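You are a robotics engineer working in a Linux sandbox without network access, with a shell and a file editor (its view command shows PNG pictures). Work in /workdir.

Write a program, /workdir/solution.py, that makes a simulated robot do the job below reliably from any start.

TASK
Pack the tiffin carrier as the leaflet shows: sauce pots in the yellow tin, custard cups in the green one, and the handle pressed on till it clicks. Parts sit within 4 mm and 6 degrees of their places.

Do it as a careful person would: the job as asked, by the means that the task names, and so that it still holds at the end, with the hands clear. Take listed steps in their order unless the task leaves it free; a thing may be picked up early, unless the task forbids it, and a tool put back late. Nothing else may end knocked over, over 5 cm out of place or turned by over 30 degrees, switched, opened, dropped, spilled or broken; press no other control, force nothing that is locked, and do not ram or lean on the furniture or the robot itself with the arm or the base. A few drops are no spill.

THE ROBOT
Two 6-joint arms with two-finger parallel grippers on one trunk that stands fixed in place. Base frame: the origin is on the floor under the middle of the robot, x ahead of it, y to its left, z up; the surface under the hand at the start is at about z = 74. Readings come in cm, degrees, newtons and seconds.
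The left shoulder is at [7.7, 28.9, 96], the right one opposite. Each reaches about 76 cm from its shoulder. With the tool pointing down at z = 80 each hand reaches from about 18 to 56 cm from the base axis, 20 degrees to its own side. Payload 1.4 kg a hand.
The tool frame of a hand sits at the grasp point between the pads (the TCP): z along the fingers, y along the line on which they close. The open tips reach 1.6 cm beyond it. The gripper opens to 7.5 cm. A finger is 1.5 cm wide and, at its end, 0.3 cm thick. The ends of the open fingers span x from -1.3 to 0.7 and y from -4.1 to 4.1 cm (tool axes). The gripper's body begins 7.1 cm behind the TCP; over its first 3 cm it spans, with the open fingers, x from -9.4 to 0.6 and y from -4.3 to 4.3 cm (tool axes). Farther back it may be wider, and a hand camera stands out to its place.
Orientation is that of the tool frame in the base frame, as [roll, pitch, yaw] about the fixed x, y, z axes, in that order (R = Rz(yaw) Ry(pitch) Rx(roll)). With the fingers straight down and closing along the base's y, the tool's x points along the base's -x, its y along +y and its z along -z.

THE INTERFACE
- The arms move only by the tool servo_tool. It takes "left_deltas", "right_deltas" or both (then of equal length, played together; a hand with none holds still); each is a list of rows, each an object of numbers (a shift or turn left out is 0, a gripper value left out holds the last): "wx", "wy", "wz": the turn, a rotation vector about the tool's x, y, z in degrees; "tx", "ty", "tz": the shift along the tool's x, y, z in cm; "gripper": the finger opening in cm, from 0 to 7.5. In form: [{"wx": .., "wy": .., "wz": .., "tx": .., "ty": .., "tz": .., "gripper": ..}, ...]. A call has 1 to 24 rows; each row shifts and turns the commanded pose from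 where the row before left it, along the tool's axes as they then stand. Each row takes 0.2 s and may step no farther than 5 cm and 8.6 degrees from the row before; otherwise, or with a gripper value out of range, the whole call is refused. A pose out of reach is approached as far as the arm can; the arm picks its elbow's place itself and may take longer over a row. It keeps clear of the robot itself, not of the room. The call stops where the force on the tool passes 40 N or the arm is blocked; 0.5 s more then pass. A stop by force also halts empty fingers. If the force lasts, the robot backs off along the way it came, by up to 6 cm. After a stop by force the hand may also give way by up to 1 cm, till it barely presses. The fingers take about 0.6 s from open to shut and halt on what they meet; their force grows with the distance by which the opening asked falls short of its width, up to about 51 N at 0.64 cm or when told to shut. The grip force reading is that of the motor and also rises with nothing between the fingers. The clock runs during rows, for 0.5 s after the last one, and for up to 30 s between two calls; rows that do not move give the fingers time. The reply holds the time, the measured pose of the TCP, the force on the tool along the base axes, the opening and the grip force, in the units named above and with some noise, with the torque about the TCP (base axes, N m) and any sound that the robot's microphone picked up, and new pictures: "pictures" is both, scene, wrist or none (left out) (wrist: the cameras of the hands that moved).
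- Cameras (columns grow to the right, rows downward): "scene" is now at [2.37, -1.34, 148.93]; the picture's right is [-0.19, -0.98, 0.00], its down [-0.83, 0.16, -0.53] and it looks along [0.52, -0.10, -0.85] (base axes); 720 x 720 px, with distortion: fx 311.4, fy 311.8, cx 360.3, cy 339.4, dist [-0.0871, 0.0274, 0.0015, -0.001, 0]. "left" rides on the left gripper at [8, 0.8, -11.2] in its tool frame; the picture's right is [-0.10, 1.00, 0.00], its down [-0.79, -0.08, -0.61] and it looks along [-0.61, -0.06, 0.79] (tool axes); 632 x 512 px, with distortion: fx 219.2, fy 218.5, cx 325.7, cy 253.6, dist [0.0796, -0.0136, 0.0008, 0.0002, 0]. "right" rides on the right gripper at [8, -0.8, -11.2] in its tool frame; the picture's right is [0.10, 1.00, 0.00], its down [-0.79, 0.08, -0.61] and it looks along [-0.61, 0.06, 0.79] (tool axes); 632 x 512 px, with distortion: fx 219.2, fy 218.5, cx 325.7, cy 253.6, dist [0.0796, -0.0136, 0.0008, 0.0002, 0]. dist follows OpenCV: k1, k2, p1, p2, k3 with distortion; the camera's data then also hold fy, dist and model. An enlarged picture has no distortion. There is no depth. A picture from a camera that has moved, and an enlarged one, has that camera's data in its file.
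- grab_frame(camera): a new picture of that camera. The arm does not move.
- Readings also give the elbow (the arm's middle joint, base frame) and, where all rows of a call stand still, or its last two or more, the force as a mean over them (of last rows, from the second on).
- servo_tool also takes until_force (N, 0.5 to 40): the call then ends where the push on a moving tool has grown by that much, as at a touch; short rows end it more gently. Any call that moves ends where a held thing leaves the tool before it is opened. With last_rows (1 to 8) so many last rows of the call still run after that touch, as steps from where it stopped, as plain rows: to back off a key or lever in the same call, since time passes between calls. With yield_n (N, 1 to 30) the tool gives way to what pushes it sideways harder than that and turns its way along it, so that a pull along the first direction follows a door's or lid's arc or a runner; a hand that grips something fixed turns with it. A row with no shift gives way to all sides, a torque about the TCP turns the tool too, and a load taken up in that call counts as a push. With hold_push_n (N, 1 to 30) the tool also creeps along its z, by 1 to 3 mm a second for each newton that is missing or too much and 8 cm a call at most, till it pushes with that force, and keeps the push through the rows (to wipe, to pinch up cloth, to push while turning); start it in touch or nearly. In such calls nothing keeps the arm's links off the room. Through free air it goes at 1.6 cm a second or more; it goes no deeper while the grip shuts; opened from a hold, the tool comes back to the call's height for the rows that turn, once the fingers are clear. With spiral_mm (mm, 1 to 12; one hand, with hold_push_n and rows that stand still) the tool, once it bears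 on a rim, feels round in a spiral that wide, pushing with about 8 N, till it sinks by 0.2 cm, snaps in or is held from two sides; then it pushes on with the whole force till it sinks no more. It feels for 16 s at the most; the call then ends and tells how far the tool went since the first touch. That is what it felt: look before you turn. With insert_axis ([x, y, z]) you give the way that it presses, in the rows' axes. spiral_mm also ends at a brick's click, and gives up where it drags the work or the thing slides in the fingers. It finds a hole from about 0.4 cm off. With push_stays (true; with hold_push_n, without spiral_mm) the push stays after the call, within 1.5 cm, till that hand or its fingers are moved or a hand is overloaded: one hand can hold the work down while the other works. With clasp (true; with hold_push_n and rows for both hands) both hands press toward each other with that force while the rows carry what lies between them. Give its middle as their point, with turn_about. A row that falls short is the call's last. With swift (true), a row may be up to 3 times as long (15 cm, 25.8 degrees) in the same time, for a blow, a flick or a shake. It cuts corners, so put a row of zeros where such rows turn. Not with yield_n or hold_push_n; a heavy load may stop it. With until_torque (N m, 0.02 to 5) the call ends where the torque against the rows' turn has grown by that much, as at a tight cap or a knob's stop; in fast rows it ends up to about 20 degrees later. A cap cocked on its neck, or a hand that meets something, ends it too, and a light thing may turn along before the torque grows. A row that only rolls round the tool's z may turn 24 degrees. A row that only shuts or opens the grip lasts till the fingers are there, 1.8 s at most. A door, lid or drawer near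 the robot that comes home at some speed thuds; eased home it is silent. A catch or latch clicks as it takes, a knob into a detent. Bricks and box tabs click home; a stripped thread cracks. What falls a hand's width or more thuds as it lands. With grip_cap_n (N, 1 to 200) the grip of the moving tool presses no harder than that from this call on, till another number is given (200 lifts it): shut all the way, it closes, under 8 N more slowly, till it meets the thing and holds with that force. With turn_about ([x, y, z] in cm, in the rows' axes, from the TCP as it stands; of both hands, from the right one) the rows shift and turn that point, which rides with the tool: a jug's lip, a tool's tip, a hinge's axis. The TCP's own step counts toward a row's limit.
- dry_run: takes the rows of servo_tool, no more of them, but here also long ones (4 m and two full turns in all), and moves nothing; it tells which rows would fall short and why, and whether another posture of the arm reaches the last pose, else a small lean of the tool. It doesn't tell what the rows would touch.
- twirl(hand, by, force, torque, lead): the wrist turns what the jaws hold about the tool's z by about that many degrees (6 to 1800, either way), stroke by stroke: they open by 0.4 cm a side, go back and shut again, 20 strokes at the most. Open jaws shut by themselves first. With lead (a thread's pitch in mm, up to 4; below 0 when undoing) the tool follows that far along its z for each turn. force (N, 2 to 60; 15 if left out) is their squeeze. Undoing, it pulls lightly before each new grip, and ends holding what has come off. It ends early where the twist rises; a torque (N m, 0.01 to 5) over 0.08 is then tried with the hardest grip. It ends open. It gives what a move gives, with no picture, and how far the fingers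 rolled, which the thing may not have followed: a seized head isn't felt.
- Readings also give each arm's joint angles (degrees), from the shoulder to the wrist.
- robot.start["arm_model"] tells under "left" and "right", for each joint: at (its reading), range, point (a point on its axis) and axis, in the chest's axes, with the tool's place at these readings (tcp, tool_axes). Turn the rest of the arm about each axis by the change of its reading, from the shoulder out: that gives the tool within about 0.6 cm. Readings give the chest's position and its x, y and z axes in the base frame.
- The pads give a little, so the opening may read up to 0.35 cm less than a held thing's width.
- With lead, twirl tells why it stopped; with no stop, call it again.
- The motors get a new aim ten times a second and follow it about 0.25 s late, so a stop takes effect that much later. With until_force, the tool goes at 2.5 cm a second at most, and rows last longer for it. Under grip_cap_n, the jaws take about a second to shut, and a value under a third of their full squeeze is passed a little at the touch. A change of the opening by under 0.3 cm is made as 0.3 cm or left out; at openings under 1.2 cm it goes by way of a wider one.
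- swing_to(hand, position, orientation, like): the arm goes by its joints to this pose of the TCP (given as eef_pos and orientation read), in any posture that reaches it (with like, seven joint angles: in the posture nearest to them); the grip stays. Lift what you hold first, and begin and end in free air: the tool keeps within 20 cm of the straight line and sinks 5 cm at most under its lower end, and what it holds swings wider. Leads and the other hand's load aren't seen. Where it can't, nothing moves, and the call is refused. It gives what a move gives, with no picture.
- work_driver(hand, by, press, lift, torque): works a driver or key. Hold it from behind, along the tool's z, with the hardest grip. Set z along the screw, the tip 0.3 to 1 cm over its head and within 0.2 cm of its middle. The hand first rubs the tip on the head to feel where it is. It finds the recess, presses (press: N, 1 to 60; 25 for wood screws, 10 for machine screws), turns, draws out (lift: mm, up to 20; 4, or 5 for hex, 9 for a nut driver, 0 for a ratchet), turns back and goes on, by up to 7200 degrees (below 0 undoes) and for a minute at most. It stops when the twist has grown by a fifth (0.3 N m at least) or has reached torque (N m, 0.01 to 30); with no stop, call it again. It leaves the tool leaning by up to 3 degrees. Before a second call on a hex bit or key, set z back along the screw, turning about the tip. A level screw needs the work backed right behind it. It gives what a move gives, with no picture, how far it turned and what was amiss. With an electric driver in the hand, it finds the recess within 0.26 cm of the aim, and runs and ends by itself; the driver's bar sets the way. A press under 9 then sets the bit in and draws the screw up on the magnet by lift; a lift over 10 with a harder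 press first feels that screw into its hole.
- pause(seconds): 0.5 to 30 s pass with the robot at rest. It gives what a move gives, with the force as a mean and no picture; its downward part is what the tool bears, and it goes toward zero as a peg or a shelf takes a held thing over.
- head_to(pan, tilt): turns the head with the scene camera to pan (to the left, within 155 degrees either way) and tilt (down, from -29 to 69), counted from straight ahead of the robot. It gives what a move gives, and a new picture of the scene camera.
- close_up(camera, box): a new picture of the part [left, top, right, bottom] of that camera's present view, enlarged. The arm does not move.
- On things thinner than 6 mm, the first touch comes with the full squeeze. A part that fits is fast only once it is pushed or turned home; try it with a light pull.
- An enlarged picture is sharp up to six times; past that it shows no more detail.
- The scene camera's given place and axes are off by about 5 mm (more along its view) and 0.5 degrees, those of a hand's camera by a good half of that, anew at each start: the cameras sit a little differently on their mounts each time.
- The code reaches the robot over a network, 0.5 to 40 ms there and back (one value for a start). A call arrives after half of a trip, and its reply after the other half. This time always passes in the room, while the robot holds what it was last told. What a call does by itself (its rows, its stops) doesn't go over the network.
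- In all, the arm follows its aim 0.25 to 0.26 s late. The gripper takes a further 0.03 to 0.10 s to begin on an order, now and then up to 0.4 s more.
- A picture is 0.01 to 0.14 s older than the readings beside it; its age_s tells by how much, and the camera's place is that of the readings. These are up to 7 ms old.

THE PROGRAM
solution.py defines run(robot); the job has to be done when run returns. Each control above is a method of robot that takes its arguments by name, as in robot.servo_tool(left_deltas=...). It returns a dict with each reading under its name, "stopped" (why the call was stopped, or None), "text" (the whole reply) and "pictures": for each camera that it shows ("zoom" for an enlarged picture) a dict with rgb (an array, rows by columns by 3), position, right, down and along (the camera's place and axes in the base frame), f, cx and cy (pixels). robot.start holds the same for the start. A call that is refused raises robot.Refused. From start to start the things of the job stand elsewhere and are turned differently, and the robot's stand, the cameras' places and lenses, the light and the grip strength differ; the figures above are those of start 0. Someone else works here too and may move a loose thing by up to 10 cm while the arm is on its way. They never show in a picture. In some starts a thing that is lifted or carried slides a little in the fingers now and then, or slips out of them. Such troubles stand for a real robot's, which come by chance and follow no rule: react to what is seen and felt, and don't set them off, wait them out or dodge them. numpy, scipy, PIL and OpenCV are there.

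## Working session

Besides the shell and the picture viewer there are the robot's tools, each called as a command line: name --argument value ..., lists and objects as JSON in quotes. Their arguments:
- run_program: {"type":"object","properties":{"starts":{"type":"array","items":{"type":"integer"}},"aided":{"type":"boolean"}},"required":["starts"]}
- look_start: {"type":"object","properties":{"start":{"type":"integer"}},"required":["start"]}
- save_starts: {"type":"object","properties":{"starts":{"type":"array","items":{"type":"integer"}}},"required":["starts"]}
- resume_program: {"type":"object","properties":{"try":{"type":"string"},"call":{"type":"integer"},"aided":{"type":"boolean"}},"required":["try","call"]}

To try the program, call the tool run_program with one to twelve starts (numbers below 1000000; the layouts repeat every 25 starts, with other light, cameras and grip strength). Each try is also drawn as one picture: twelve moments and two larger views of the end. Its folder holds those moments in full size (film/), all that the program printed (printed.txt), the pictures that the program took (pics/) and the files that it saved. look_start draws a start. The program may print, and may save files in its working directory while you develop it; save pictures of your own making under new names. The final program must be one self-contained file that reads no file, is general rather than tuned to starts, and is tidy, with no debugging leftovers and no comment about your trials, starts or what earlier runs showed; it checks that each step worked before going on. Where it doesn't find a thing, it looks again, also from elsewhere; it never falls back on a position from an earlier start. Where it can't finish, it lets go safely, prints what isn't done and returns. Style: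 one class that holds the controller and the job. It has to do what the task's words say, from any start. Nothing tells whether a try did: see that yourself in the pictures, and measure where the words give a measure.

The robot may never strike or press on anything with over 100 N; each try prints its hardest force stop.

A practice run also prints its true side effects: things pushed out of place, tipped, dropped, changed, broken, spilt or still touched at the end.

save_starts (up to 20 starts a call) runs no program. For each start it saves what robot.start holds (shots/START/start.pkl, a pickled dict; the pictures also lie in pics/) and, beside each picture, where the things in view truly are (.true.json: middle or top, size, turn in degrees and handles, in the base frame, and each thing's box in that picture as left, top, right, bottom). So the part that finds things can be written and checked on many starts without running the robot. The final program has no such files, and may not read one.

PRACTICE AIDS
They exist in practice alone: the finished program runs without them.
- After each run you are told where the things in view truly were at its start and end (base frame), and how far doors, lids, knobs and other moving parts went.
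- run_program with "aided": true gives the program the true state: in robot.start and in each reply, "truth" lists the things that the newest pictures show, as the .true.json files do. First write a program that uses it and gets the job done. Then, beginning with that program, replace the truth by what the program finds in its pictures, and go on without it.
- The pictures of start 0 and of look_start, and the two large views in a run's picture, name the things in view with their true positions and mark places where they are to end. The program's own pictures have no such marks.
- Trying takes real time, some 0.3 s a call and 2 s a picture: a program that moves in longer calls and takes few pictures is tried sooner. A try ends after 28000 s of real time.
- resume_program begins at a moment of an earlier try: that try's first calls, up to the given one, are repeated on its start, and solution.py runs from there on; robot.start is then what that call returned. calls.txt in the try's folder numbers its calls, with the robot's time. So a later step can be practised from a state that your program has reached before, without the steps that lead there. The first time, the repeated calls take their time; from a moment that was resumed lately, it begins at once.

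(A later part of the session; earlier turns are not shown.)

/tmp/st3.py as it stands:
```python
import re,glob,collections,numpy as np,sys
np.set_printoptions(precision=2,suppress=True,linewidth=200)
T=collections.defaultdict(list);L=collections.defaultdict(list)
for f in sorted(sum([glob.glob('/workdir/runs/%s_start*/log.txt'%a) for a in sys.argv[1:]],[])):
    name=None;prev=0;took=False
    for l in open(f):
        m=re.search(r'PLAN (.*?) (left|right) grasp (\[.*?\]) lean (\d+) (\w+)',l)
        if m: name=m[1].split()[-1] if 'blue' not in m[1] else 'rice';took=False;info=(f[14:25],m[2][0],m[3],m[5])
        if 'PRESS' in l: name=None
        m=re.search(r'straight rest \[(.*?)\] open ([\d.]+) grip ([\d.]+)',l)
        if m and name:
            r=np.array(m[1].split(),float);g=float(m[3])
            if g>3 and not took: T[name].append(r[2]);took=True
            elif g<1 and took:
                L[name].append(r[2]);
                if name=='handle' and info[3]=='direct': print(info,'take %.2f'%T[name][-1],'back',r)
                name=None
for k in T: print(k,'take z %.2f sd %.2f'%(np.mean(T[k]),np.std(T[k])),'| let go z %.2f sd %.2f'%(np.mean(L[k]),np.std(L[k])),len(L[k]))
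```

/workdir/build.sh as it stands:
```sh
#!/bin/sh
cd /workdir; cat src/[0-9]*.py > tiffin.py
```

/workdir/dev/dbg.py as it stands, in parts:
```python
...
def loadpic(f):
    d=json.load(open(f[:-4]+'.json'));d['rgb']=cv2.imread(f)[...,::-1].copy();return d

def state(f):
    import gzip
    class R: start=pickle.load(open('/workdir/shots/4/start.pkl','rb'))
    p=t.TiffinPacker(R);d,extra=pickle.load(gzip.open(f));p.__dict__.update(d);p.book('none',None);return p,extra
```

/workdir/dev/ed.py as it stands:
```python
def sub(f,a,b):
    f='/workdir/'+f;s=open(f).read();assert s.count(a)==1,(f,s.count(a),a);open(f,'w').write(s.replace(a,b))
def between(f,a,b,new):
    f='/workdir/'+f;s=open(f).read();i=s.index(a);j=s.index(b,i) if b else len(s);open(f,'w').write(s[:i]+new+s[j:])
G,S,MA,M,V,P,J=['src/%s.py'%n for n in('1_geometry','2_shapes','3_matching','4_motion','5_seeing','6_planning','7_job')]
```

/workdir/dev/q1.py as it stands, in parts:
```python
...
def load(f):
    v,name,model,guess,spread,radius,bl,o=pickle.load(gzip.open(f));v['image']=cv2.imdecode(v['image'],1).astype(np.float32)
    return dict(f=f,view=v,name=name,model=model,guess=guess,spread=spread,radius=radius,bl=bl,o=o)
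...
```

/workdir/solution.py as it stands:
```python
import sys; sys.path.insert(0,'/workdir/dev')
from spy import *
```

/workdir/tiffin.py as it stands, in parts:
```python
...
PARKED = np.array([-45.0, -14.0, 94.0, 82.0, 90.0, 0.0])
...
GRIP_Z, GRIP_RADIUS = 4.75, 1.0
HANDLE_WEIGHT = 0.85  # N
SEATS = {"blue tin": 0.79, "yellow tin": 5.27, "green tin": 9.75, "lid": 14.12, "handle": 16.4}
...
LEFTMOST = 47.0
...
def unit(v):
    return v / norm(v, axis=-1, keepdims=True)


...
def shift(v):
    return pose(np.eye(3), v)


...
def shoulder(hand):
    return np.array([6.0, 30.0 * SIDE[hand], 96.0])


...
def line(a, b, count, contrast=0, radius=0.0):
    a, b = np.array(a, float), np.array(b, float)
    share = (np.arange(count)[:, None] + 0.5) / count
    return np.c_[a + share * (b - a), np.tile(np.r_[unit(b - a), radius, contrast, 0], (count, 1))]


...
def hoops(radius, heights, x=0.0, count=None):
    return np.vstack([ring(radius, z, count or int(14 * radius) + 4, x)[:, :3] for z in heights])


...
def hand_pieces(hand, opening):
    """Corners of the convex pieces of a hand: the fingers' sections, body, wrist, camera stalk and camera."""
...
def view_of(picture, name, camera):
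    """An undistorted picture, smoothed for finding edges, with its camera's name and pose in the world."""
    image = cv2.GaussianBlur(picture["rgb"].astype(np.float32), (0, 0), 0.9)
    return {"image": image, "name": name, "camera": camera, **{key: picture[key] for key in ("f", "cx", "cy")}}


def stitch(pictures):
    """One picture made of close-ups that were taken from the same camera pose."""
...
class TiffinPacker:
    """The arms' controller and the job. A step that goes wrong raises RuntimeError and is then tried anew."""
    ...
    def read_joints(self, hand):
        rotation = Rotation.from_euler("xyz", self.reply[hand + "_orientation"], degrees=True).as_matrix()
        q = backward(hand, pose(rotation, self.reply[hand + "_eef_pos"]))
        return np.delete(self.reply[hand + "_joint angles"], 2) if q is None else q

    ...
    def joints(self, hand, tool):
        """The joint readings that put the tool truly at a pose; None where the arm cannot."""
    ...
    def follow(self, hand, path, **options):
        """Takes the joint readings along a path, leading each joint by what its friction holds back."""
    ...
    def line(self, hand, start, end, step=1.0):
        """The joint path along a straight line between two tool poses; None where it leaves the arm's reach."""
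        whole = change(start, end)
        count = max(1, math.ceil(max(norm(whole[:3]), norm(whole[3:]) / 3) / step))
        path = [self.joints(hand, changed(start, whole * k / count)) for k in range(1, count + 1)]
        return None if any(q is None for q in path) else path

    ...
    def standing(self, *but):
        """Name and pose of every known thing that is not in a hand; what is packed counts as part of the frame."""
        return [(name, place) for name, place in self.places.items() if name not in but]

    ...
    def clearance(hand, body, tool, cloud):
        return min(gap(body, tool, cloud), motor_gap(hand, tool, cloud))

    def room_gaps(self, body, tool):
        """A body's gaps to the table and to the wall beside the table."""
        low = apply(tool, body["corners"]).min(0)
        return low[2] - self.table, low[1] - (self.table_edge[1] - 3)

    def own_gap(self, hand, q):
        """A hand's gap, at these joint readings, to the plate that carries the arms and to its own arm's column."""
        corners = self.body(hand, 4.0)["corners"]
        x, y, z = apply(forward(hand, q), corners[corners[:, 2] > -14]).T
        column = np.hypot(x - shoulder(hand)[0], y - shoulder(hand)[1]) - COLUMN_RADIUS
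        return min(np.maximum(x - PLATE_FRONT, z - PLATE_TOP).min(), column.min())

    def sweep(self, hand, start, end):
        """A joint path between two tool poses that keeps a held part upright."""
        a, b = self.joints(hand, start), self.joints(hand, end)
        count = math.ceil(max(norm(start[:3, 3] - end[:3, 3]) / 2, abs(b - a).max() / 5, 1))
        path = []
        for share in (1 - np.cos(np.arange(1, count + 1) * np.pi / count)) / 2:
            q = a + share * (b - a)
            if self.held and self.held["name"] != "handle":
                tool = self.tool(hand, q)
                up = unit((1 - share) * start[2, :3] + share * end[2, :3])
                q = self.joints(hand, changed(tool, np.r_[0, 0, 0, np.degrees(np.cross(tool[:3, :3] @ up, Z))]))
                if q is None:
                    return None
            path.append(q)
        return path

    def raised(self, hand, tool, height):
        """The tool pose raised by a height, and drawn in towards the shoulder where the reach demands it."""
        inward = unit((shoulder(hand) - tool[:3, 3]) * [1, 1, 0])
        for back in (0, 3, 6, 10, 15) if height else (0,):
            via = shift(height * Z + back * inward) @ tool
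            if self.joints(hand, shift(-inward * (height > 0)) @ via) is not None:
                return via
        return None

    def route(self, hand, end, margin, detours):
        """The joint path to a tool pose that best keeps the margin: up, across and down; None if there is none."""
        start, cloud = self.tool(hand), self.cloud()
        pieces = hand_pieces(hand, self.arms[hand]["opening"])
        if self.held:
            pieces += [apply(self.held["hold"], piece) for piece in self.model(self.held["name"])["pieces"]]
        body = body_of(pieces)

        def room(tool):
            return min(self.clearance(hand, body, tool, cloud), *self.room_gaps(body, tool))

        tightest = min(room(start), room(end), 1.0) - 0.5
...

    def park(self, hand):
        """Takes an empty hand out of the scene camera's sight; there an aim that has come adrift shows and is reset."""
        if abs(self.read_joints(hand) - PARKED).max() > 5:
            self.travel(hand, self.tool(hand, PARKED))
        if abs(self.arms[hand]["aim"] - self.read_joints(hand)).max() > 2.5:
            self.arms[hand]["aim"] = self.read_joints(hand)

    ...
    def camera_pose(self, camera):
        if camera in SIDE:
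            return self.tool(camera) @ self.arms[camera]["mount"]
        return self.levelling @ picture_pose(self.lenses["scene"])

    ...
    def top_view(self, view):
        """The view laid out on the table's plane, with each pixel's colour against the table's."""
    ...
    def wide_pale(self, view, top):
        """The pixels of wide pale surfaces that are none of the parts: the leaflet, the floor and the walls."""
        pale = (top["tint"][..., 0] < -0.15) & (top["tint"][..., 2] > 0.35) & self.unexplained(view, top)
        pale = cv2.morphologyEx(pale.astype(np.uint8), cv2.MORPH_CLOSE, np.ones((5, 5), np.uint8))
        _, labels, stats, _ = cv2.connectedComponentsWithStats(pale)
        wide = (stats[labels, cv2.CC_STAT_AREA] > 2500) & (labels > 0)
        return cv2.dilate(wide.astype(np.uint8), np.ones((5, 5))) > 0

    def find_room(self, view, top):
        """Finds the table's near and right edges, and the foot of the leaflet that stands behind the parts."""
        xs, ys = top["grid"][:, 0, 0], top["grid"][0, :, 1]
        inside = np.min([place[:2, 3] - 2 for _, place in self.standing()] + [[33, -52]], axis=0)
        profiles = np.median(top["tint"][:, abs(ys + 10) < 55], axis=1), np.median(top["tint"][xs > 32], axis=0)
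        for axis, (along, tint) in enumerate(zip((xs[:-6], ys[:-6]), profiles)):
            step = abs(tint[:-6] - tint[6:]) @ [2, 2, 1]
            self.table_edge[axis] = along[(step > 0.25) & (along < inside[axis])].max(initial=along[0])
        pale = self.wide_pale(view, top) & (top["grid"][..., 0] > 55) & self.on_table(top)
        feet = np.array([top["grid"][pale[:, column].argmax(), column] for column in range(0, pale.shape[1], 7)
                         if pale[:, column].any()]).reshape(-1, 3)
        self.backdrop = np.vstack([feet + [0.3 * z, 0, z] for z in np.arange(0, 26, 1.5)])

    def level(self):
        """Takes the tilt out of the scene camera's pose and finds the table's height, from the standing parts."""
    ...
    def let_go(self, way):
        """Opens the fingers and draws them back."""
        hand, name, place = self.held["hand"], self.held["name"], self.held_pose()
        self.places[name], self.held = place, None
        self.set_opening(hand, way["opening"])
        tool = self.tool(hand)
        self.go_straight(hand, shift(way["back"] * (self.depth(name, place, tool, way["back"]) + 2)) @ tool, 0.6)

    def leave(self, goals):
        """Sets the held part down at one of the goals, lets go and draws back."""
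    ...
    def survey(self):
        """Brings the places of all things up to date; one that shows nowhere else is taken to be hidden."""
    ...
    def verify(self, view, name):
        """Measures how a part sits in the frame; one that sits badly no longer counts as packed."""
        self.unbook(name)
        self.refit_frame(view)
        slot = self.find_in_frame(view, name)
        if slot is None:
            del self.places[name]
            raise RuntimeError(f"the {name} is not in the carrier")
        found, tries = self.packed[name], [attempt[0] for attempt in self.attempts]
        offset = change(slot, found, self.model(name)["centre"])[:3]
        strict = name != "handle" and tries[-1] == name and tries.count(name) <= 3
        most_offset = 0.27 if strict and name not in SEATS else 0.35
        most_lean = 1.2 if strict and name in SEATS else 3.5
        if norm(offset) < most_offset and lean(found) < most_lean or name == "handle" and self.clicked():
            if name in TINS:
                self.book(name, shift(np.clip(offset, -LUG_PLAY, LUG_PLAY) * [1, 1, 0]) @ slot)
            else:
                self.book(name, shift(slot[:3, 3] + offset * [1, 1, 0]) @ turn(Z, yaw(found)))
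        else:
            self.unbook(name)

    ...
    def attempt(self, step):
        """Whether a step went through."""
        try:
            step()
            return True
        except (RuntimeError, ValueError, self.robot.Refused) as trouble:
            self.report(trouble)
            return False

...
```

```bash
cd /workdir; ./sm 041; python3 dev/st2.py 041; python3 /tmp/st3.py 041 | cut -c1-150; grep -h "WIGGLE" runs/041*/log.txt | awk '{print $4, $NF}' | sort | uniq -c
```

```text
== runs/041_start51 14 plans 588   705s  The tiffin carrier is packed.
188   218s TROUBLE the first pot is not where it was
   TEXT heard: snap
== runs/041_start52 13 plans 548   654s  The tiffin carrier is packed.
 43    42s TROUBLE the right arm was stopped: row 1 (row 1: the arm can't take that pose from this posture; short by 0.0 cm and 5.0 degrees)
 44    45s TROUBLE the right arm was stopped: row 9 (row 9: joint 4 at its end (1 is at the shoulder); short by 0.6 cm and 0.0 degrees)
   TEXT heard: snap
== runs/041_start55 13 plans 567   666s  The tiffin carrier is packed.
   TEXT heard: snap
== runs/041_start78 16 plans 653   822s  The tiffin carrier is packed.
124   136s TROUBLE the yellow tin is not where it was
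   TEXT heard: snap
== runs/041_start82 14 plans 568   677s  The tiffin carrier is packed.
110   121s TROUBLE the yellow tin is not where it was
   TEXT heard: snap
== runs/041_start83 13 plans 564   696s  The tiffin carrier is packed.
   TEXT heard: snap
== runs/041_start84 13 plans 512   624s  The tiffin carrier is packed.
 57    66s TROUBLE the left arm was stopped: row 15 (row 15: the arm would meet the robot's body; short by 1.1 cm and 0.0 degrees)
235   287s TROUBLE the left arm was stopped: stopped in row 23 (left hand): the held thing left the tool; the commanded pose is now the measured one
   TEXT heard: snap
== runs/041_start85 11 plans 503   600s  The tiffin carrier is packed.
   TEXT heard: snap
== runs/041_start86 12 plans 532   618s  The tiffin carrier is packed.
   TEXT heard: snap
== runs/041_start87 14 plans 612   752s  The tiffin carrier is packed.
135   152s TROUBLE the left arm was stopped: stopped in row 7 (left hand): the held thing left the tool; the commanded pose is now the measured one
   TEXT heard: snap
041_start51  t[-0.06 -0.03] t[-0.09 0.04] p[-0.03 0.04] p[-0.13 0. ] t[-0.02 -0.06] c[-0.02 -0.04] c[-0.02 -0. ] l[0.03 -0.01] h[-0.01 -0.03]
041_start52  t[-0.09 0.08] t[-0.06 -0.01] p[-0.07 0.07] p[-0.08 0.01] t[-0.02 -0.02] c[-0.03 -0. ] c[-0.04 0.02] l[0.01 0.02] h[-0.06 -0.02]
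041_start55  t[0.04 0.08] t[-0.02 0.01] p[-0.06 -0.02] p[-0.03 0.05] t[0.01 0.05] c[0.02 -0.03] c[0.05 0.01] l[0.01 -0.03] h[-0.06 0. ]
041_start78  t[-0.03 0.02] t[0.01 0.06] p[-0.04 0.08] p[-0.05 0.09] t[-0.02 0.03] c[0.06 0.05] c[0.03 -0.01] l[0.06 0.03] h[-0.01 0.07]
041_start82  t[-0.03 0. ] t[0. 0.04] p[-0.07 0.03] p[-0.04 0.05] t[-0.02 0.04] c[-0.02 0.04] c[-0.04 0.02] l[-0.06 0.02] h[-0.01 0. ]
041_start83  t[-0.02 0.06] t[0.04 0.06] p[-0.03 0.09] p[-0.02 0.14] t[0.02 0.06] c[-0.02 0.05] c[0.03 0.09] l[0.05 0.07] h[-0.07 0.04]
041_start84  t[0.07 0.01] t[0.05 0.02] p[0.05 0.02] p[0.01 -0.01] t[0.08 -0.02] c[0.01 0.02] c[0.1 0.03] l[0.05 0.03] h[-0. 0.03]
041_start85  t[0.03 -0.04] t[0.04 0.01] p[0.06 0.05] p[-0. -0.03] t[0.07 0.04] c[0. 0.03] c[0.06 0.03] l[0.11 0.04] h[-0.01 0.01]
041_start86  t[0.03 0.04] t[-0.03 0. ] p[-0.03 0.03] p[0.01 0.06] t[0.08 -0. ] c[0.08 0.05] c[0.02 0.06] l[0.04 0.03] h[-0.04 -0.03]
041_start87  t[-0.01 0.07] t[0. 0.07] p[0.01 0.03] p[0.01 -0.04] t[0.01 0.01] c[0.09 -0. ] c[-0.01 0.05] l[0.06 -0.01] h[-0.04 0. ]
tin 30 meas-true mean [0.   0.02] sd [0.05 0.04] | true mean [ 0.06 -0.04] sd [0.06 0.08] | meas mean [ 0.07 -0.01] sd [0.06 0.08]
pot 20 meas-true mean [-0.03  0.04] sd [0.05 0.04] | true mean [ 0.07 -0.04] sd [0.09 0.11] | meas mean [ 0.04 -0.01] sd [0.1 0.1]
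cup 20 meas-true mean [0.02 0.02] sd [0.04 0.03] | true mean [-0.   -0.05] sd [0.12 0.09] | meas mean [ 0.01 -0.03] sd [0.11 0.09]
lid 10 meas-true mean [0.04 0.02] sd [0.04 0.03] | true mean [ 0.09 -0.11] sd [0.08 0.09] | meas mean [ 0.13 -0.09] sd [0.1 0.1]
handle 10 meas-true mean [-0.03  0.01] sd [0.02 0.03] | true mean [0. 0.] sd [0. 0.] | meas mean [-0.03  0.01] sd [0.02 0.03]
('041_start51', 'r', '[-0.2  1.   4.9]', 'direct') take 0.12 back [-0.21  0.19 -0.45 -0.65  0.15  0.56]
('041_start52', 'r', '[-0.5 -1.1  5.1]', 'direct') take 0.52 back [-0.15 -0.33 -0.71 -1.19  0.69 -0.27]
('041_start55', 'r', '[-0.4 -1.1  5.1]', 'direct') take 0.44 back [-0.28 -0.06 -0.39 -0.31  0.79 -0.32]
('041_start78', 'l', '[-0.5 -1.1  4.9]', 'direct') take 0.30 back [-0.06  0.13 -0.01  0.8   0.01 -0.17]
('041_start82', 'r', '[-0.4  1.1  5.1]', 'direct') take 1.02 back [-0.09 -0.16 -0.13 -0.25 -0.   -0.1 ]
('041_start83', 'r', '[-0.2  1.   5.1]', 'direct') take 0.16 back [-0.33 -0.06 -0.83 -0.94  1.09  0.12]
('041_start84', 'r', '[-0.2  1.   5.1]', 'direct') take 0.73 back [-0.11 -0.04 -0.68 -0.97  1.09  0.19]
('041_start85', 'r', '[-0.5  1.1  4.9]', 'direct') take 0.85 back [ 0.01 -0.04 -0.6  -0.7   0.93 -0.43]
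('041_start86', 'r', '[-0.4  1.   5.3]', 'direct') take 2.05 back [-0.23 -0.11 -0.32 -0.64  0.54  0.13]
('041_start87', 'r', '[-0.5 -1.1  5.1]', 'direct') take 0.66 back [ 0.11  0.05 -0.    0.34  0.11 -0.31]
frame take z 0.78 sd 0.12 | let go z -0.25 sd 0.29 9
rice take z 0.70 sd 0.31 | let go z -0.51 sd 0.20 10
tin take z 0.61 sd 0.53 | let go z -0.15 sd 0.22 28
pot take z 0.19 sd 0.28 | let go z -0.00 sd 0.23 37
cup take z 0.06 sd 0.21 | let go z -0.11 sd 0.24 21
lid take z 0.59 sd 0.43 | let go z -0.00 sd 0.34 10
handle take z 0.64 sd 0.53 | let go z -0.35 sd 0.34 11
      8 blue 0
      2 blue 2
      9 green 0
      1 green 2
      5 handle 0
      2 handle 3
      2 handle 4
      1 handle 5
      9 yellow 0
      1 yellow 2
```

```bash
cd /workdir && ./ctx 041_start52 20 62 | grep -v 'fit#'; ./ctx 041_start84 45 72 | grep -v 'fit#'; ./ctx 041_start86 440 470 | grep -v 'fit#' | head -20
```

```text
 20 9s SMALL#15 second cup [27.1 -49.7 74.7] lean 0 best q by stance [0.88, 0, 0] true ([27.0, -49.9, 75.3], 0)
 21 9s SURVEY missing [] table 73.38 frame [0.2 0.1 -0.6] 0; handle [-0. 0.2 -0.6] 0
 22 9s PLAN frame right grasp [6.8 0.4 14.2] lean 16 direct [45.3 -12.5 73.4] yaw 114 cost 0.0 0.1s
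 25 22s travel right [26.8 -28.1 90. ] rest [0.2 -0.6 -0.2 -2. -1.1 -0.3] q [5. -6. 128. 54. 88. 0.]
 28 27s travel right [44.6 -8.6 94.7] rest [-0.2 0.3 -0.5 0.2 1.1 0.3] q [28. 37. 62. 69. 86. -17.]
 30 28s settle 1 from [0.41 0.49 -1.62 0.93 1.36 0.65] to [0.04 0.09 0.01 0.46 -0.16 0.13]
 32 31s straight rest [0.02 -0.09 -0.06 -0.02 -0.02 -0.39] open 2.99 grip 0.1
 35 33s settle 2 from [-0.01 0.11 -0.45 0.04 0.01 -0.28] to [0.01 -0.02 0.26 -0.11 -0.55 -0.02]
 37 36s straight rest [0.48 0.12 0.97 0.21 -1.39 -0.42] open 0.54 grip 49.9
 39 38s travel right [42.2 -6.3 88.7] rest [0.4 -0.1 0.7 -0.2 -1.9 0.5] q [32. 38. 76. 57. 91. 8.]
 41 39s settle 1 from [0.39 -0.14 -0.03 -0.39 -1.91 0.35] to [-0.21 0.15 -0.04 -0.4 -1.27 0.1 ]
 42 40s straight rest [0.21 0.11 -0.16 0.18 -0.77 0.21] open 0.54 grip 49.9
 TEXT right hand out of reach, approached as far as the arm can: row 1 (row 1: the arm can't take that pose from this posture; short by 0.0 
 43 42s TROUBLE the right arm was stopped: row 1 (row 1: the arm can't take that pose from this posture; short by 0.0 cm and 5.0 degrees)
 TEXT right hand out of reach, approached as far as the arm can: row 9 (row 9: joint 4 at its end (1 is at the shoulder); short by 0.6 cm an
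 44 45s TROUBLE the right arm was stopped: row 9 (row 9: joint 4 at its end (1 is at the shoulder); short by 0.6 cm and 0.0 degrees)
 46 51s travel right [21. -46.6 107.1] rest [0. 0.8 -0.7 0.1 1. 0.1] q [-47. -13. 92. 83. 89. -2.]
 49 51s SURVEY missing [] table 73.38 handle [-0.1 0.3 -0.5] 0; frame [0.1 0.2 -0.7] -1
 50 51s PLAN blue tin left grasp [0.1 -5.4 5.3] lean 40 direct [44.8 -12.5 74.2] yaw 114 cost 1.6 0.2s
 53 58s travel left [31.1 12.8 90. ] rest [-0.1 0.1 -0.1 -0.1 0.3 -0.3] q [34. 14. 106. 55. 90. 0.]
 57 66s travel left [27.7 14.7 82.1] rest [0. -0. 0. -0.2 0.3 0.1] q [19. 14. 130. 43. 50. -100.]
 59 67s settle 1 from [-0.03 -0.05 -2.02 -0.02 0.72 0.2 ] to [0.03 -0.05 -0.09 0.11 -0.18 -0.13]
 61 68s straight rest [0.02 0.09 -0.05 0.15 0.08 -0.04] open 2.11 grip 0.2
 46 53s travel right [21.9 -45.8 107.2] rest [0.1 -0.2 -0.3 0.2 0.8 -0.7] q [-45. -15. 94. 82. 89. -1.]
 49 53s SURVEY missing [] table 73.35 handle [0.3 0.3 -0.6] 0; frame [0.3 0.2 -0.7] 0
 50 53s PLAN blue tin left grasp [0.1 -5.4 5.3] lean 40 direct [44.3 -13. 74.1] yaw 114 cost 2.6 0.2s
 54 61s travel left [32.5 8.7 89.9] rest [-0.1 0.1 -0.4 0.3 0.8 -1.4] q [39. 21. 96. 57. 90. 1.]
 TEXT left hand out of reach, approached as far as the arm can: row 15 (row 15: the arm would meet the robot's body; short by 1.1 cm and 0.0
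 57 66s TROUBLE the left arm was stopped: row 15 (row 15: the arm would meet the robot's body; short by 1.1 cm and 0.0 degrees)
 59 73s travel left [21.1 45.6 107.1] rest [0.6 0.4 -0.2 -1. 2.1 0. ] q [-46. -17. 96. 81. 89. -1.]
 62 73s SURVEY missing [] table 73.35 handle [0.3 0.3 -0.5] 0; frame [0.3 0.2 -0.7] 0
 63 73s PLAN blue tin right grasp [0.3 -5.4 5.4] lean 20 direct [44.3 -13. 74.1] yaw 114 cost 0.5 0.9s
 66 84s travel right [33.2 2.4 82.4] rest [-0.1 -0.2 -0.2 -0.2 0.4 0.5] q [51. 33. 95. 39. 105. 50.]
 68 85s settle 1 from [-0.26 0.08 -2.2 -0.24 0.38 0.66] to [0.06 0.09 0.07 0.15 -0.03 -0.11]
 70 86s straight rest [-0.21 -0.14 -0.2 -0.22 0.09 0.1 ] open 2.15 grip 0.0
 72 87s settle 1 from [-0.21 -0.14 -0.59 -0.19 0.12 0.02] to [0.05 -0.01 0.09 0.1 -0.48 -0.08]
442 500s MISS [0.06 0.05 0.04] [0.07 0.04 0.04] z 15.0
443 503s straight rest [-0.07 -0.09 -0.45 -0.17 0.5 -0.09] open 2.07 grip 32.5
444 504s straight rest [0.14 0.03 0.06 0.15 -0.13 -0.1 ] open 2.07 grip 33.6
446 507s straight rest [0.07 0.15 0.23 0.36 -0.19 0.03] open 4.09 grip 0.0
448 514s travel right [21.8 -44.6 106.4] rest [0.3 -0.3 -0.3 0.8 1. 0.1] q [-45. -16. 95. 82. 90. 0.]
451 514s SURVEY missing [] table 73.52 handle [-0.5 -0.2 0.1] -0; frame [0.1 -0.2 -0.4] 0
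452 514s PACKED lid [-0.28 -0.05 14.12] lean 0.0 true [([0.28, 0.0, 15.7], 0)]
452 514s PLAN handle right grasp [-0.4 1. 5.3] lean 31 direct [37. 0. 89.9] yaw 134 cost 2.2 0.4s
455 524s travel right [54.5 -7.8 80.3] rest [-0.3 -0.1 0.1 0.1 0.3 -0.1] q [17. 54. 67. 32. 67. 16.]
457 526s settle 1 from [0.16 1.07 -2.34 0.47 0.53 0.49] to [0.08 -0. 0.06 0.3 -0.25 -0.25]
459 528s straight rest [-0.08 0.01 -0.17 -0.34 0.14 0.2 ] open 3.19 grip 0.0
466 534s settle 6 from [0.06 0.27 -0.55 -0. 0.15 0.24] to [-0.21 -0.1 -0.18 -0.99 0.21 -0.32]
468 537s straight rest [1.31 0.12 2.05 1.02 -2.78 -0.41] open 1.88 grip 55.2
```

```bash
cd /workdir && ls runs/041_start51/pics | head -12; cat > /tmp/tv.py <<'E'
import sys;sys.path.insert(0,'/workdir/dev')
from dbg import *
import glob
ims=[]
for d in sys.argv[1:]:
    p,_=state(sorted(glob.glob(d+'/s0*.pkz'))[0])
    zs=sorted(glob.glob(d+'/pics/*zoom.png'))[:2]
    view=t.view_of(t.stitch([loadpic(z) for z in zs]),'scene',p.camera_pose('scene'))
    top=p.top_view(view);im=(top['image']*top['shown'][...,None]).clip(0,255).astype(np.uint8)
    for y in (p.table_edge[1],47): im[:,int((y+80)/.15)]=(255,0,255)
    im[int((p.table_edge[0]-16)/.15)]=(255,0,255)
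    print(d,p.table_edge.round(1),round(p.table,1),len(p.backdrop))
    ims.append(cv2.resize(im[::-1,::-1,::-1],None,fx=.55,fy=.55,interpolation=cv2.INTER_AREA))
while len(ims)%3: ims.append(ims[0]*0)
cv2.imwrite('/tmp/m.png',np.vstack([np.hstack(ims[i:i+3]) for i in range(0,len(ims),3)]))
E
python3 /tmp/tv.py runs/041_start{51,52,78,55,82,83,84,85,86,87} runs/035_start{25,79,81}
```

```text
000_left.json
000_left.png
000_right.json
000_right.png
000_scene.json
000_scene.png
001_scene.json
001_scene.png
005_zoom.json
005_zoom.png
006_zoom.json
006_zoom.png
runs/041_start51 [ 21.1 -64.2] 73.8 846
runs/041_start52 [ 21.4 -69. ] 73.4 810
runs/041_start78 [ 26.3 -74.4] 73.4 774
runs/041_start55 [ 26.5 -64.7] 74.5 828
runs/041_start82 [ 25.7 -64.4] 73.9 828
runs/041_start83 [ 25.6 -66.2] 75.0 810
runs/041_start84 [ 21.7 -73.7] 73.4 828
runs/041_start85 [ 20.9 -60.3] 74.5 810
runs/041_start86 [ 20.9 -59.9] 73.5 810
runs/041_start87 [ 25.4 -59.9] 73.4 774
runs/035_start25 [ 25.4 -69.9] 74.4 810
runs/035_start79 [ 25.9 -69.5] 74.5 810
runs/035_start81 [ 26.5 -73.7] 73.7 774
```

View /tmp/m.png

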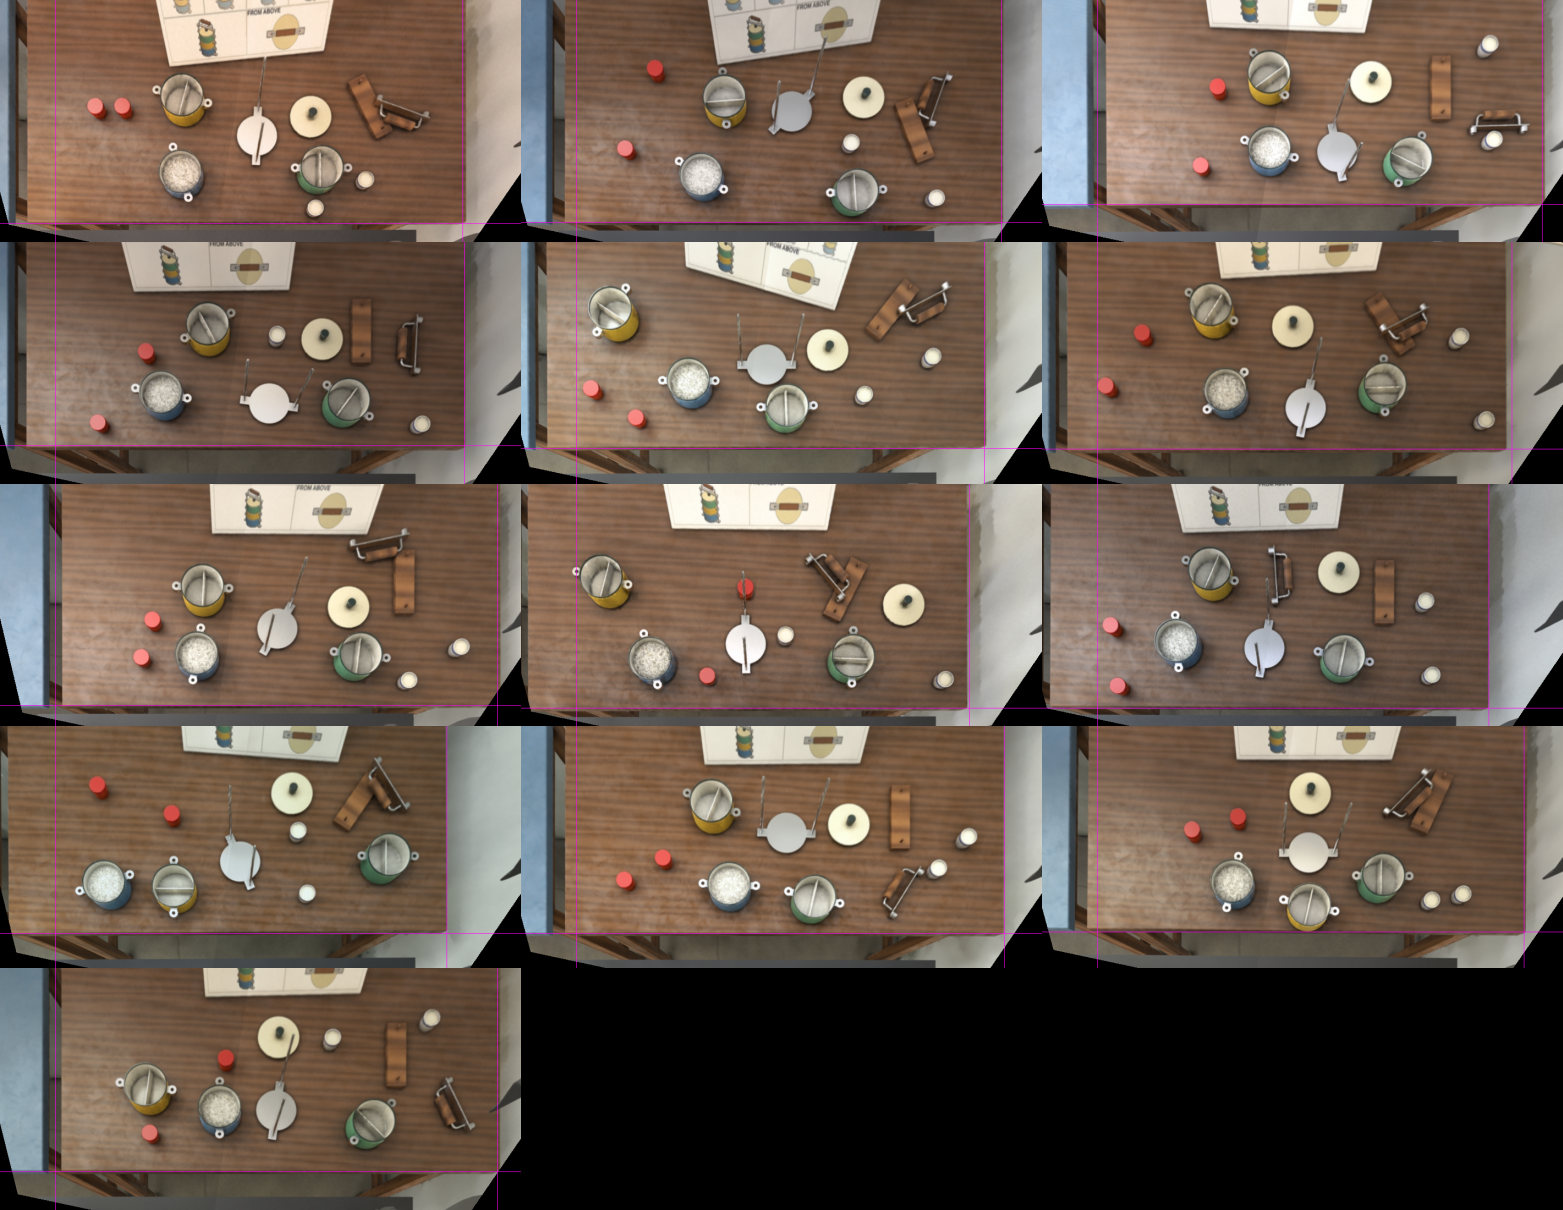

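```bash
cd /workdir && python3 - <<'E'
import sys;sys.path.insert(0,'/workdir/dev')
from dbg import *
for k in range(13):
    class R: start=pickle.load(open('/workdir/shots/%d/start.pkl'%k,'rb'))
    p=t.TiffinPacker(R);s=''
    for hand in t.SIDE:
        tool=p.tool(hand);top=p.raised(hand,tool,max(0,101-tool[2,3]))
        s+=' | %s %s q %s top %s'%(hand[0],tool[:3,3].round(0),p.read_joints(hand).round(0),p.joints(hand,top).round(0)[1:4])
    print(k,s)
E
grep -n "table_edge\|LEFTMOST" src/*.py dev/spy.py
```

```text
0  | l [32. 10. 96.] q [34. 20. 85. 74. 89. 33.] top [21. 73. 86.] | r [ 33. -27.  96.] q [ 6. 10. 98. 72. 89.  5.] top [10. 86. 83.]
1  | l [31. 10. 96.] q [34. 20. 85. 76. 89. 33.] top [14. 82. 85.] | r [ 32. -23.  99.] q [13.  8. 94. 78. 89. 12.] top [ 9. 88. 83.]
2  | l [29. 43. 96.] q [-25.   6. 102.  71.  91. -24.] top [ 6. 91. 83.] | r [ 32. -23. 101.] q [13.  9. 88. 83. 89. 13.] top [ 9. 88. 83.]
3  | l [30. 39. 98.] q [-17.   7.  96.  78.  91. -17.] top [ 7. 90. 84.] | r [ 24. -60.  96.] q [-53.  21.  83.  75.  90. -52.] top [15. 81. 84.]
4  | l [30. 40. 96.] q [-20.   7. 103.  71.  91. -20.] top [ 7. 91. 83.] | r [ 31. -24. 102.] q [11.  7. 88. 85. 90. 11.] top [ 7. 88. 85.]
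5  | l [ 27.   6. 101.] q [44. 16. 80. 83. 90. 43.] top [16. 79. 84.] | r [ 25. -48.  96.] q [-37.   5. 104.  71.  91. -37.] top [ 5. 93. 83.]
6  | l [26.  6. 96.] q [43. 15. 91. 73. 89. 43.] top [15. 80. 84.] | r [ 31. -24.  98.] q [11.  6. 97. 77. 89. 11.] top [ 7. 91. 82.]
7  | l [ 26.  47. 100.] q [-36.   5.  96.  79.  90. -35.] top [ 6. 92. 83.] | r [ 27. -45.  96.] q [-31.   6. 103.  71.  90. -30.] top [ 6. 91. 83.]
8  | l [31. 12. 96.] q [32. 17. 89. 74. 90. 31.] top [18. 77. 85.] | r [ 25. -48. 100.] q [-38.   5.  94.  81.  90. -38.] top [ 5. 93. 83.]
src/1_geometry.py:42:LEFTMOST = 47.0
src/4_motion.py:42:        self.table_edge = np.array([30.0, -62.0])
src/4_motion.py:212:        return low[2] - self.table, low[1] - (self.table_edge[1] - 3)
src/5_seeing.py:235:        return (top["grid"][..., :2] > self.table_edge + 0.5).all(-1) & (top["grid"][..., 1] < LEFTMOST)
src/5_seeing.py:293:            self.table_edge[axis] = along[(step > 0.25) & (along < inside[axis])].max(initial=along[0])
src/6_planning.py:101:        for x, y in itertools.product(np.arange(self.table_edge[0] + radius + 4, 56, 2), np.arange(-46, 30, 2.0)):
src/6_planning.py:187:            if room > 1.2 and spot[0] > self.table_edge[0] + 8:Traceback (most recent call last):
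  File "<stdin>", line 8, in <module>
  File "/workdir/tiffin.py", line 655, in joints
    q = backward(hand, shift(-error[6:]) @ tool)
                       ~~~~~~~~~~~~~~~~~~^~~~~~
ValueError: matmul: Input operand 1 does not have enough dimensions (has 0, gufunc core with signature (n?,k),(k,m?)->(n?,m?) requires 1)
```

```bash
cd /workdir && python3 - <<'E'
import sys;sys.path.insert(0,'/workdir/dev')
from dbg import *
for k in range(9,13):
    class R: start=pickle.load(open('/workdir/shots/%d/start.pkl'%k,'rb'))
    p=t.TiffinPacker(R);s=''
    for hand in t.SIDE:
        tool=p.tool(hand);top=p.raised(hand,tool,max(0,101-tool[2,3]))
        s+=' | %s %s q %s top %s'%(hand[0],tool[:3,3].round(0),p.read_joints(hand).round(1),None if top is None else p.joints(hand,top).round(0)[1:4])
    print(k,s)
E
head -5 runs/026_start9/log.txt | cut -c1-200; head -8 runs/026_start9/calls.txt;head -8 runs/041_start84/calls.txt; grep -n "TROUBLE" runs/0*_start{9,34,59,84}/log.txt | awk '$2<12' | head; grep -n -A12 "def prepare" src_bak026/7_job.py
```

```text
9  | l [27.  1. 96.] q [48.2 24.6 78.  76.6 90.4 47.5] top [18. 76. 85.] | r [ 27. -29. 103.] q [ 2.5 -3.1 95.8 87.1 89.5  2.4] top None
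10  | l [31. 12. 96.] q [31.6 16.2 90.1 73.4 89.3 31. ] top [17. 78. 85.] | r [ 26. -46. 101.] q [-33.6   5.   92.8  82.   90.2 -33. ] top [ 5. 93. 82.]
11  | l [32. 11. 96.] q [32.6 18.1 87.5 73.9 89.4 31.9] top [19. 76. 85.] | r [ 35. -18.  96.] q [19.6 18.3 87.3 74.1 89.3 19.2] top [19. 75. 85.]
12  | l [27. 45. 98.] q [-30.5   5.1  99.2  75.8  90.5 -30.1] top [ 5. 92. 82.] | r [ 31. -13.  98.] q [30.4 14.  87.7 77.8 90.1 29.8] top [15. 81. 84.]
  6    10s SURVEY missing [] table 74.00 frame [-0.6 -0.2  0. ] -1; handle [-1.2 -0.1 -0.1] -1
  7    10s   fit#1 scene frame q0.91 d [ 0.21 -0.09 -0.41 -0.08  0.09  0.  ]  [-0.4 -0.3 -0.4] -1
  8    10s   fit#2 scene blue tin q0.91 d [ 0.28  0.06 -0.64 -0.09  0.15 -0.  ]  [-0.2 -0.2 -0.4] -0
  9    10s   fit#3 scene yellow tin q0.96 d [ 0.41  0.04 -0.67 -0.04  0.19 -0.03]  [-0.2 -0.3 -0.4] -0
 10    10s   fit#4 scene green tin q0.95 d [ 0.2  -0.27 -0.54 -0.09  0.2  -0.06]  [-0.6 -0.2 -0.3] -0
1 1.1 s head_to
2 6.5 s servo_tool
3 7.4 s servo_tool
4 10.4 s servo_tool
5 10.4 s close_up
6 10.4 s close_up
7 12.4 s close_up
8 12.5 s close_up
1 1.2 s head_to
2 6.5 s servo_tool
3 7.5 s servo_tool
4 11.2 s servo_tool
5 11.2 s close_up
6 11.2 s close_up
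7 12.3 s close_up
8 13.0 s close_up
269:    def prepare(self):
270-        """Takes both arms out of the way and finds the table."""
271-        self.reply = self.robot.head_to(pan=-12, tilt=58)
272-        self.lenses["scene"] = self.reply["pictures"]["scene"]
273-        for hand in SIDE:
274-            top = self.raised(hand, self.tool(hand), max(0.0, self.table + 27 - self.tool(hand)[2, 3]))
275-            up = self.line(hand, self.tool(hand), top, 2.0)
276-            self.follow(hand, up + self.sweep(hand, top, self.tool(hand, PARKED)))
277-        self.survey()
278-        self.level()
279-        self.places = {}
280-
281-    def undone(self):grep: runs/0*_start34/log.txt: No such file or directory
```

```bash
cd /workdir && cat > /tmp/e.py <<'E'
import sys;sys.path.insert(0,'/workdir/dev')
from ed import *
sub(G,"HANDLE_WEIGHT = 0.85","HANDLE_WEIGHT = 1.2")
sub(G,"LEFTMOST = 47.0\n","")
sub(M,"        self.table_edge = np.array([30.0, -62.0])\n",'        self.edges = {"near": 30.0, "right": -62.0, "left": 45.0}\n')
sub(M,"low[1] - (self.table_edge[1] - 3)",'low[1] - (self.edges["right"] - 3)')
sub(V,'''        return (top["grid"][..., :2] > self.table_edge + 0.5).all(-1) & (top["grid"][..., 1] < LEFTMOST)
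''','''        x, y = top["grid"][..., 0], top["grid"][..., 1]
        return (x > self.edges["near"] + 0.5) & (y > self.edges["right"] + 0.5) & (y < self.edges["left"])
''')
between(V,'''        """Finds the table's near and right edges''','''        pale = self.wide_pale(view, top) & (top["grid"][..., 0] > 55)''','''        """Finds the table's near and side edges, and the foot of the leaflet that stands behind the parts."""
        xs, ys = top["grid"][:, 0, 0], top["grid"][0, :, 1]
        inside = np.array([place[:2, 3] for _, place in self.standing()] + [[35, -50], [35, 35]])
        low, high = inside.min(0) - 2, inside.max(0) + 2
        profiles = np.median(top["tint"][:, abs(ys + 10) < 55], axis=1), np.median(top["tint"][xs > 32], axis=0)
        x_steps, y_steps = (along[:-6][abs(tint[:-6] - tint[6:]) @ [2, 2, 1] > 0.25]
                            for along, tint in zip((xs, ys), profiles))
        self.edges = {"near": x_steps[x_steps < low[0]].max(initial=xs[0]),
                      "right": y_steps[y_steps < low[1]].max(initial=ys[0]),
                      "left": y_steps[y_steps > high[1]].min(initial=ys[-1])}
''')
sub(P,"np.arange(self.table_edge[0] + radius + 4, 56, 2), np.arange(-46, 30, 2.0)",'np.arange(self.edges["near"] + radius + 4, 56, 2), np.arange(-46, 30, 2.0)')
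sub(P,"self.table_edge[0] + 8",'self.edges["near"] + 8')
between(M,"    def sweep(self, hand, start, end):","        count = math.ceil(max(norm(start",'''    def sweep(self, hand, a, b):
        """A path between two sets of joint readings that keeps a held part upright; None if there is none."""
        start, end = self.tool(hand, a), self.tool(hand, b)
''')
between(M,"    def raised(self, hand, tool, height):","        pieces = hand_pieces(hand, self.arms",'''    def lift(self, hand, tool, height):
        """The joint path up from a tool pose, drawn in where the reach demands it; None if there is none."""
        inward = unit((shoulder(hand) - tool[:3, 3]) * [1, 1, 0])
        for back in (0, 3, 6, 10, 15):
            top = shift(height * Z + back * inward) @ tool
            if self.joints(hand, shift(-inward) @ top) is not None:
                return self.line(hand, tool, top, 1.5)
        return None

    def route(self, hand, end, margin, detours):
        """The path to joint readings that best keeps the margin: up, across and down; None if there is none."""
        start, cloud = self.read_joints(hand), self.cloud()
''')
between(M,"        def room(tool):","    def park(self, hand):",'''        def room(q):
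            tool = self.tool(hand, q)
            return min(self.clearance(hand, body, tool, cloud), *self.room_gaps(body, tool))

        tightest = min(room(start), room(end), 1.0) - 0.5

        def price(path):
            total = 0.0 if path else math.inf
            for q in path or ():
                clear = room(q)
                if clear < tightest:
                    return math.inf
                total += 10 * max(margin - clear, 0) ** 3 + 10 * max(2 - self.own_gap(hand, q), 0) ** 3
                total += (max(q[2] - 140, 0) / 5) ** 2
            return total

        def ways_out(q):
            for height in (0, 4, 8, 13, 19):
                up = self.lift(hand, self.tool(hand, q), height) if height else [q]
                cost = height + price(up)
                if cost == math.inf:
                    continue
                yield cost, up
                top = self.tool(hand, up[-1])
                for aside in detours:
                    onward = self.line(hand, top, shift(aside) @ top, 1.5)
                    if onward:
                        yield cost + norm(aside) + price(onward), up + onward

        least, best = math.inf, None
        pairs = sorted(itertools.product(ways_out(start), ways_out(end)), key=lambda pair: pair[0][0] + pair[1][0])
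        for (up_cost, up), (down_cost, down) in pairs[:300]:
            if up_cost + down_cost >= least:
                break
            across = self.sweep(hand, up[-1], down[-1])
            cost = up_cost + down_cost + price(across)
            if cost < least:
                least, best = cost, up + across + down[-2::-1] + [end]
        return best

    def travel(self, hand, tool, margin=2.5):
        end = self.joints(hand, tool)
        for detours in () if end is None else ((), hoops(12, (0, 7), count=6)):
            path = self.route(hand, end, margin, detours)
            if path:
                self.follow(hand, path)
                return
        raise RuntimeError(f"the {hand} arm has no clear way")

''')
between(J,"            top = self.raised(hand, self.tool(hand), max(0.0","        self.survey()\n        self.level()",'''            tool = self.tool(hand)
            up = self.lift(hand, tool, max(0.0, self.table + 27 - tool[2, 3])) or [self.read_joints(hand)]
            self.follow(hand, up + self.sweep(hand, up[-1], PARKED))
''')
sub(J,'tries[-1] == name and','tries[-1:] == [name] and')
sub(J,"except (RuntimeError, ValueError, self.robot.Refused)","except (RuntimeError, ValueError, LookupError, self.robot.Refused)")
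E
python3 /tmp/e.py && ./build.sh && awk 'length>120' tiffin.py; grep -n "raised\|table_edge" tiffin.py dev/spy.py
cat > /tmp/tv.py <<'E'
import sys;sys.path.insert(0,'/workdir/dev')
from dbg import *
import glob
for d in sys.argv[1:]:
    p,_=state(sorted(glob.glob(d+'/s0*.pkz'))[0])
    zs=sorted(glob.glob(d+'/pics/*zoom.png'))[:2]
    view=t.view_of(t.stitch([loadpic(z) for z in zs]),'scene',p.camera_pose('scene'))
    top=p.top_view(view);p.places={k:v for k,v in p.places.items() if k in('frame','lid',*t.TINS)};n=len(p.backdrop)
    p.find_room(view,top);print(d,p.table_edge.round(1),{k:round(float(v),1) for k,v in p.edges.items()},'w %.1f'%(p.edges['left']-p.edges['right']),n,len(p.backdrop))
E
python3 /tmp/tv.py runs/041_start* runs/035_start* runs/038_start*
```

```text
runs/041_start51 [ 21.1 -64.2] {'near': 21.1, 'right': -65.0, 'left': 53.7} w 118.7 846 846
runs/041_start52 [ 21.4 -69. ] {'near': 21.1, 'right': -69.3, 'left': 49.0} w 118.4 810 828
runs/041_start55 [ 26.5 -64.7] {'near': 25.9, 'right': -64.8, 'left': 54.0} w 118.8 828 810
runs/041_start78 [ 26.3 -74.4] {'near': 26.0, 'right': -74.9, 'left': 43.6} w 118.5 774 774
runs/041_start82 [ 25.7 -64.4] {'near': 25.9, 'right': -64.7, 'left': 54.0} w 118.7 828 828
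runs/041_start83 [ 25.6 -66.2] {'near': 25.1, 'right': -64.5, 'left': 54.1} w 118.7 810 792
runs/041_start84 [ 21.7 -73.7] {'near': 21.4, 'right': -74.3, 'left': 44.2} w 118.5 828 828
runs/041_start85 [ 20.9 -60.3] {'near': 20.3, 'right': -59.6, 'left': 59.2} w 118.8 810 810
runs/041_start86 [ 20.9 -59.9] {'near': 21.1, 'right': -59.9, 'left': 58.8} w 118.7 810 810
runs/041_start87 [ 25.4 -59.9] {'near': 25.6, 'right': -59.6, 'left': 58.8} w 118.4 774 792
runs/035_start25 [ 25.4 -69.9] {'near': 25.3, 'right': -69.5, 'left': 49.0} w 118.5 810 810
runs/035_start26 [ 20.8 -66.5] {'near': 20.5, 'right': -64.5, 'left': 54.0} w 118.5 846 846
runs/035_start27 [ 21.4 -69. ] {'near': 20.9, 'right': -68.9, 'left': 49.8} w 118.7 810 810
runs/035_start30 [ 25.3 -63.8] {'near': 25.7, 'right': -64.7, 'left': 53.7} w 118.4 810 810
runs/035_start79 [ 25.9 -69.5] {'near': 26.2, 'right': -70.1, 'left': 48.6} w 118.7 810 792
runs/035_start81 [ 26.5 -73.7] {'near': 26.6, 'right': -74.3, 'left': 44.4} w 118.7 774 774
runs/038_start53 [ 26.  -74.9] {'near': 26.2, 'right': -74.4, 'left': 44.2} w 118.7 792 792
runs/038_start57 [ 26.6 -64.8] {'near': 26.2, 'right': -64.7, 'left': 54.0} w 118.7 810 810
runs/038_start58 [ 25.9 -65.4] {'near': 26.0, 'right': -64.7, 'left': 53.8} w 118.5 792 774
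runs/038_start59 [ 20.8 -74.6] {'near': 20.8, 'right': -74.4, 'left': 43.9} w 118.4 828 828
runs/038_start60 [ 20.9 -60.2] {'near': 20.8, 'right': -60.2, 'left': 58.3} w 118.5 810 810
runs/038_start61 [ 20.9 -60.3] {'near': 20.6, 'right': -59.9, 'left': 58.9} w 118.8 828 828
```

```bash
cd /workdir && cat > /tmp/e.py <<'E'
import sys;sys.path.insert(0,'/workdir/dev')
from ed import *
sub(J,"        self.level()\n        self.places = {}\n","        self.level()\n        self.places, self.backdrop = {}, np.zeros((0, 3))\n")
sub(J,'''"""Takes both arms out of the way and finds the table."""''','''"""Takes both arms out of the way and levels the scene camera, which voids what was measured before."""''')
E
python3 /tmp/e.py && ./build.sh && cat solution.py && python3 -c "
import sys;sys.path.insert(0,'dev');import spy"; python3 -m pyflakes tiffin.py
```

```text
import sys; sys.path.insert(0,'/workdir/dev')
from spy import *
python3.13: No module named pyflakes
```

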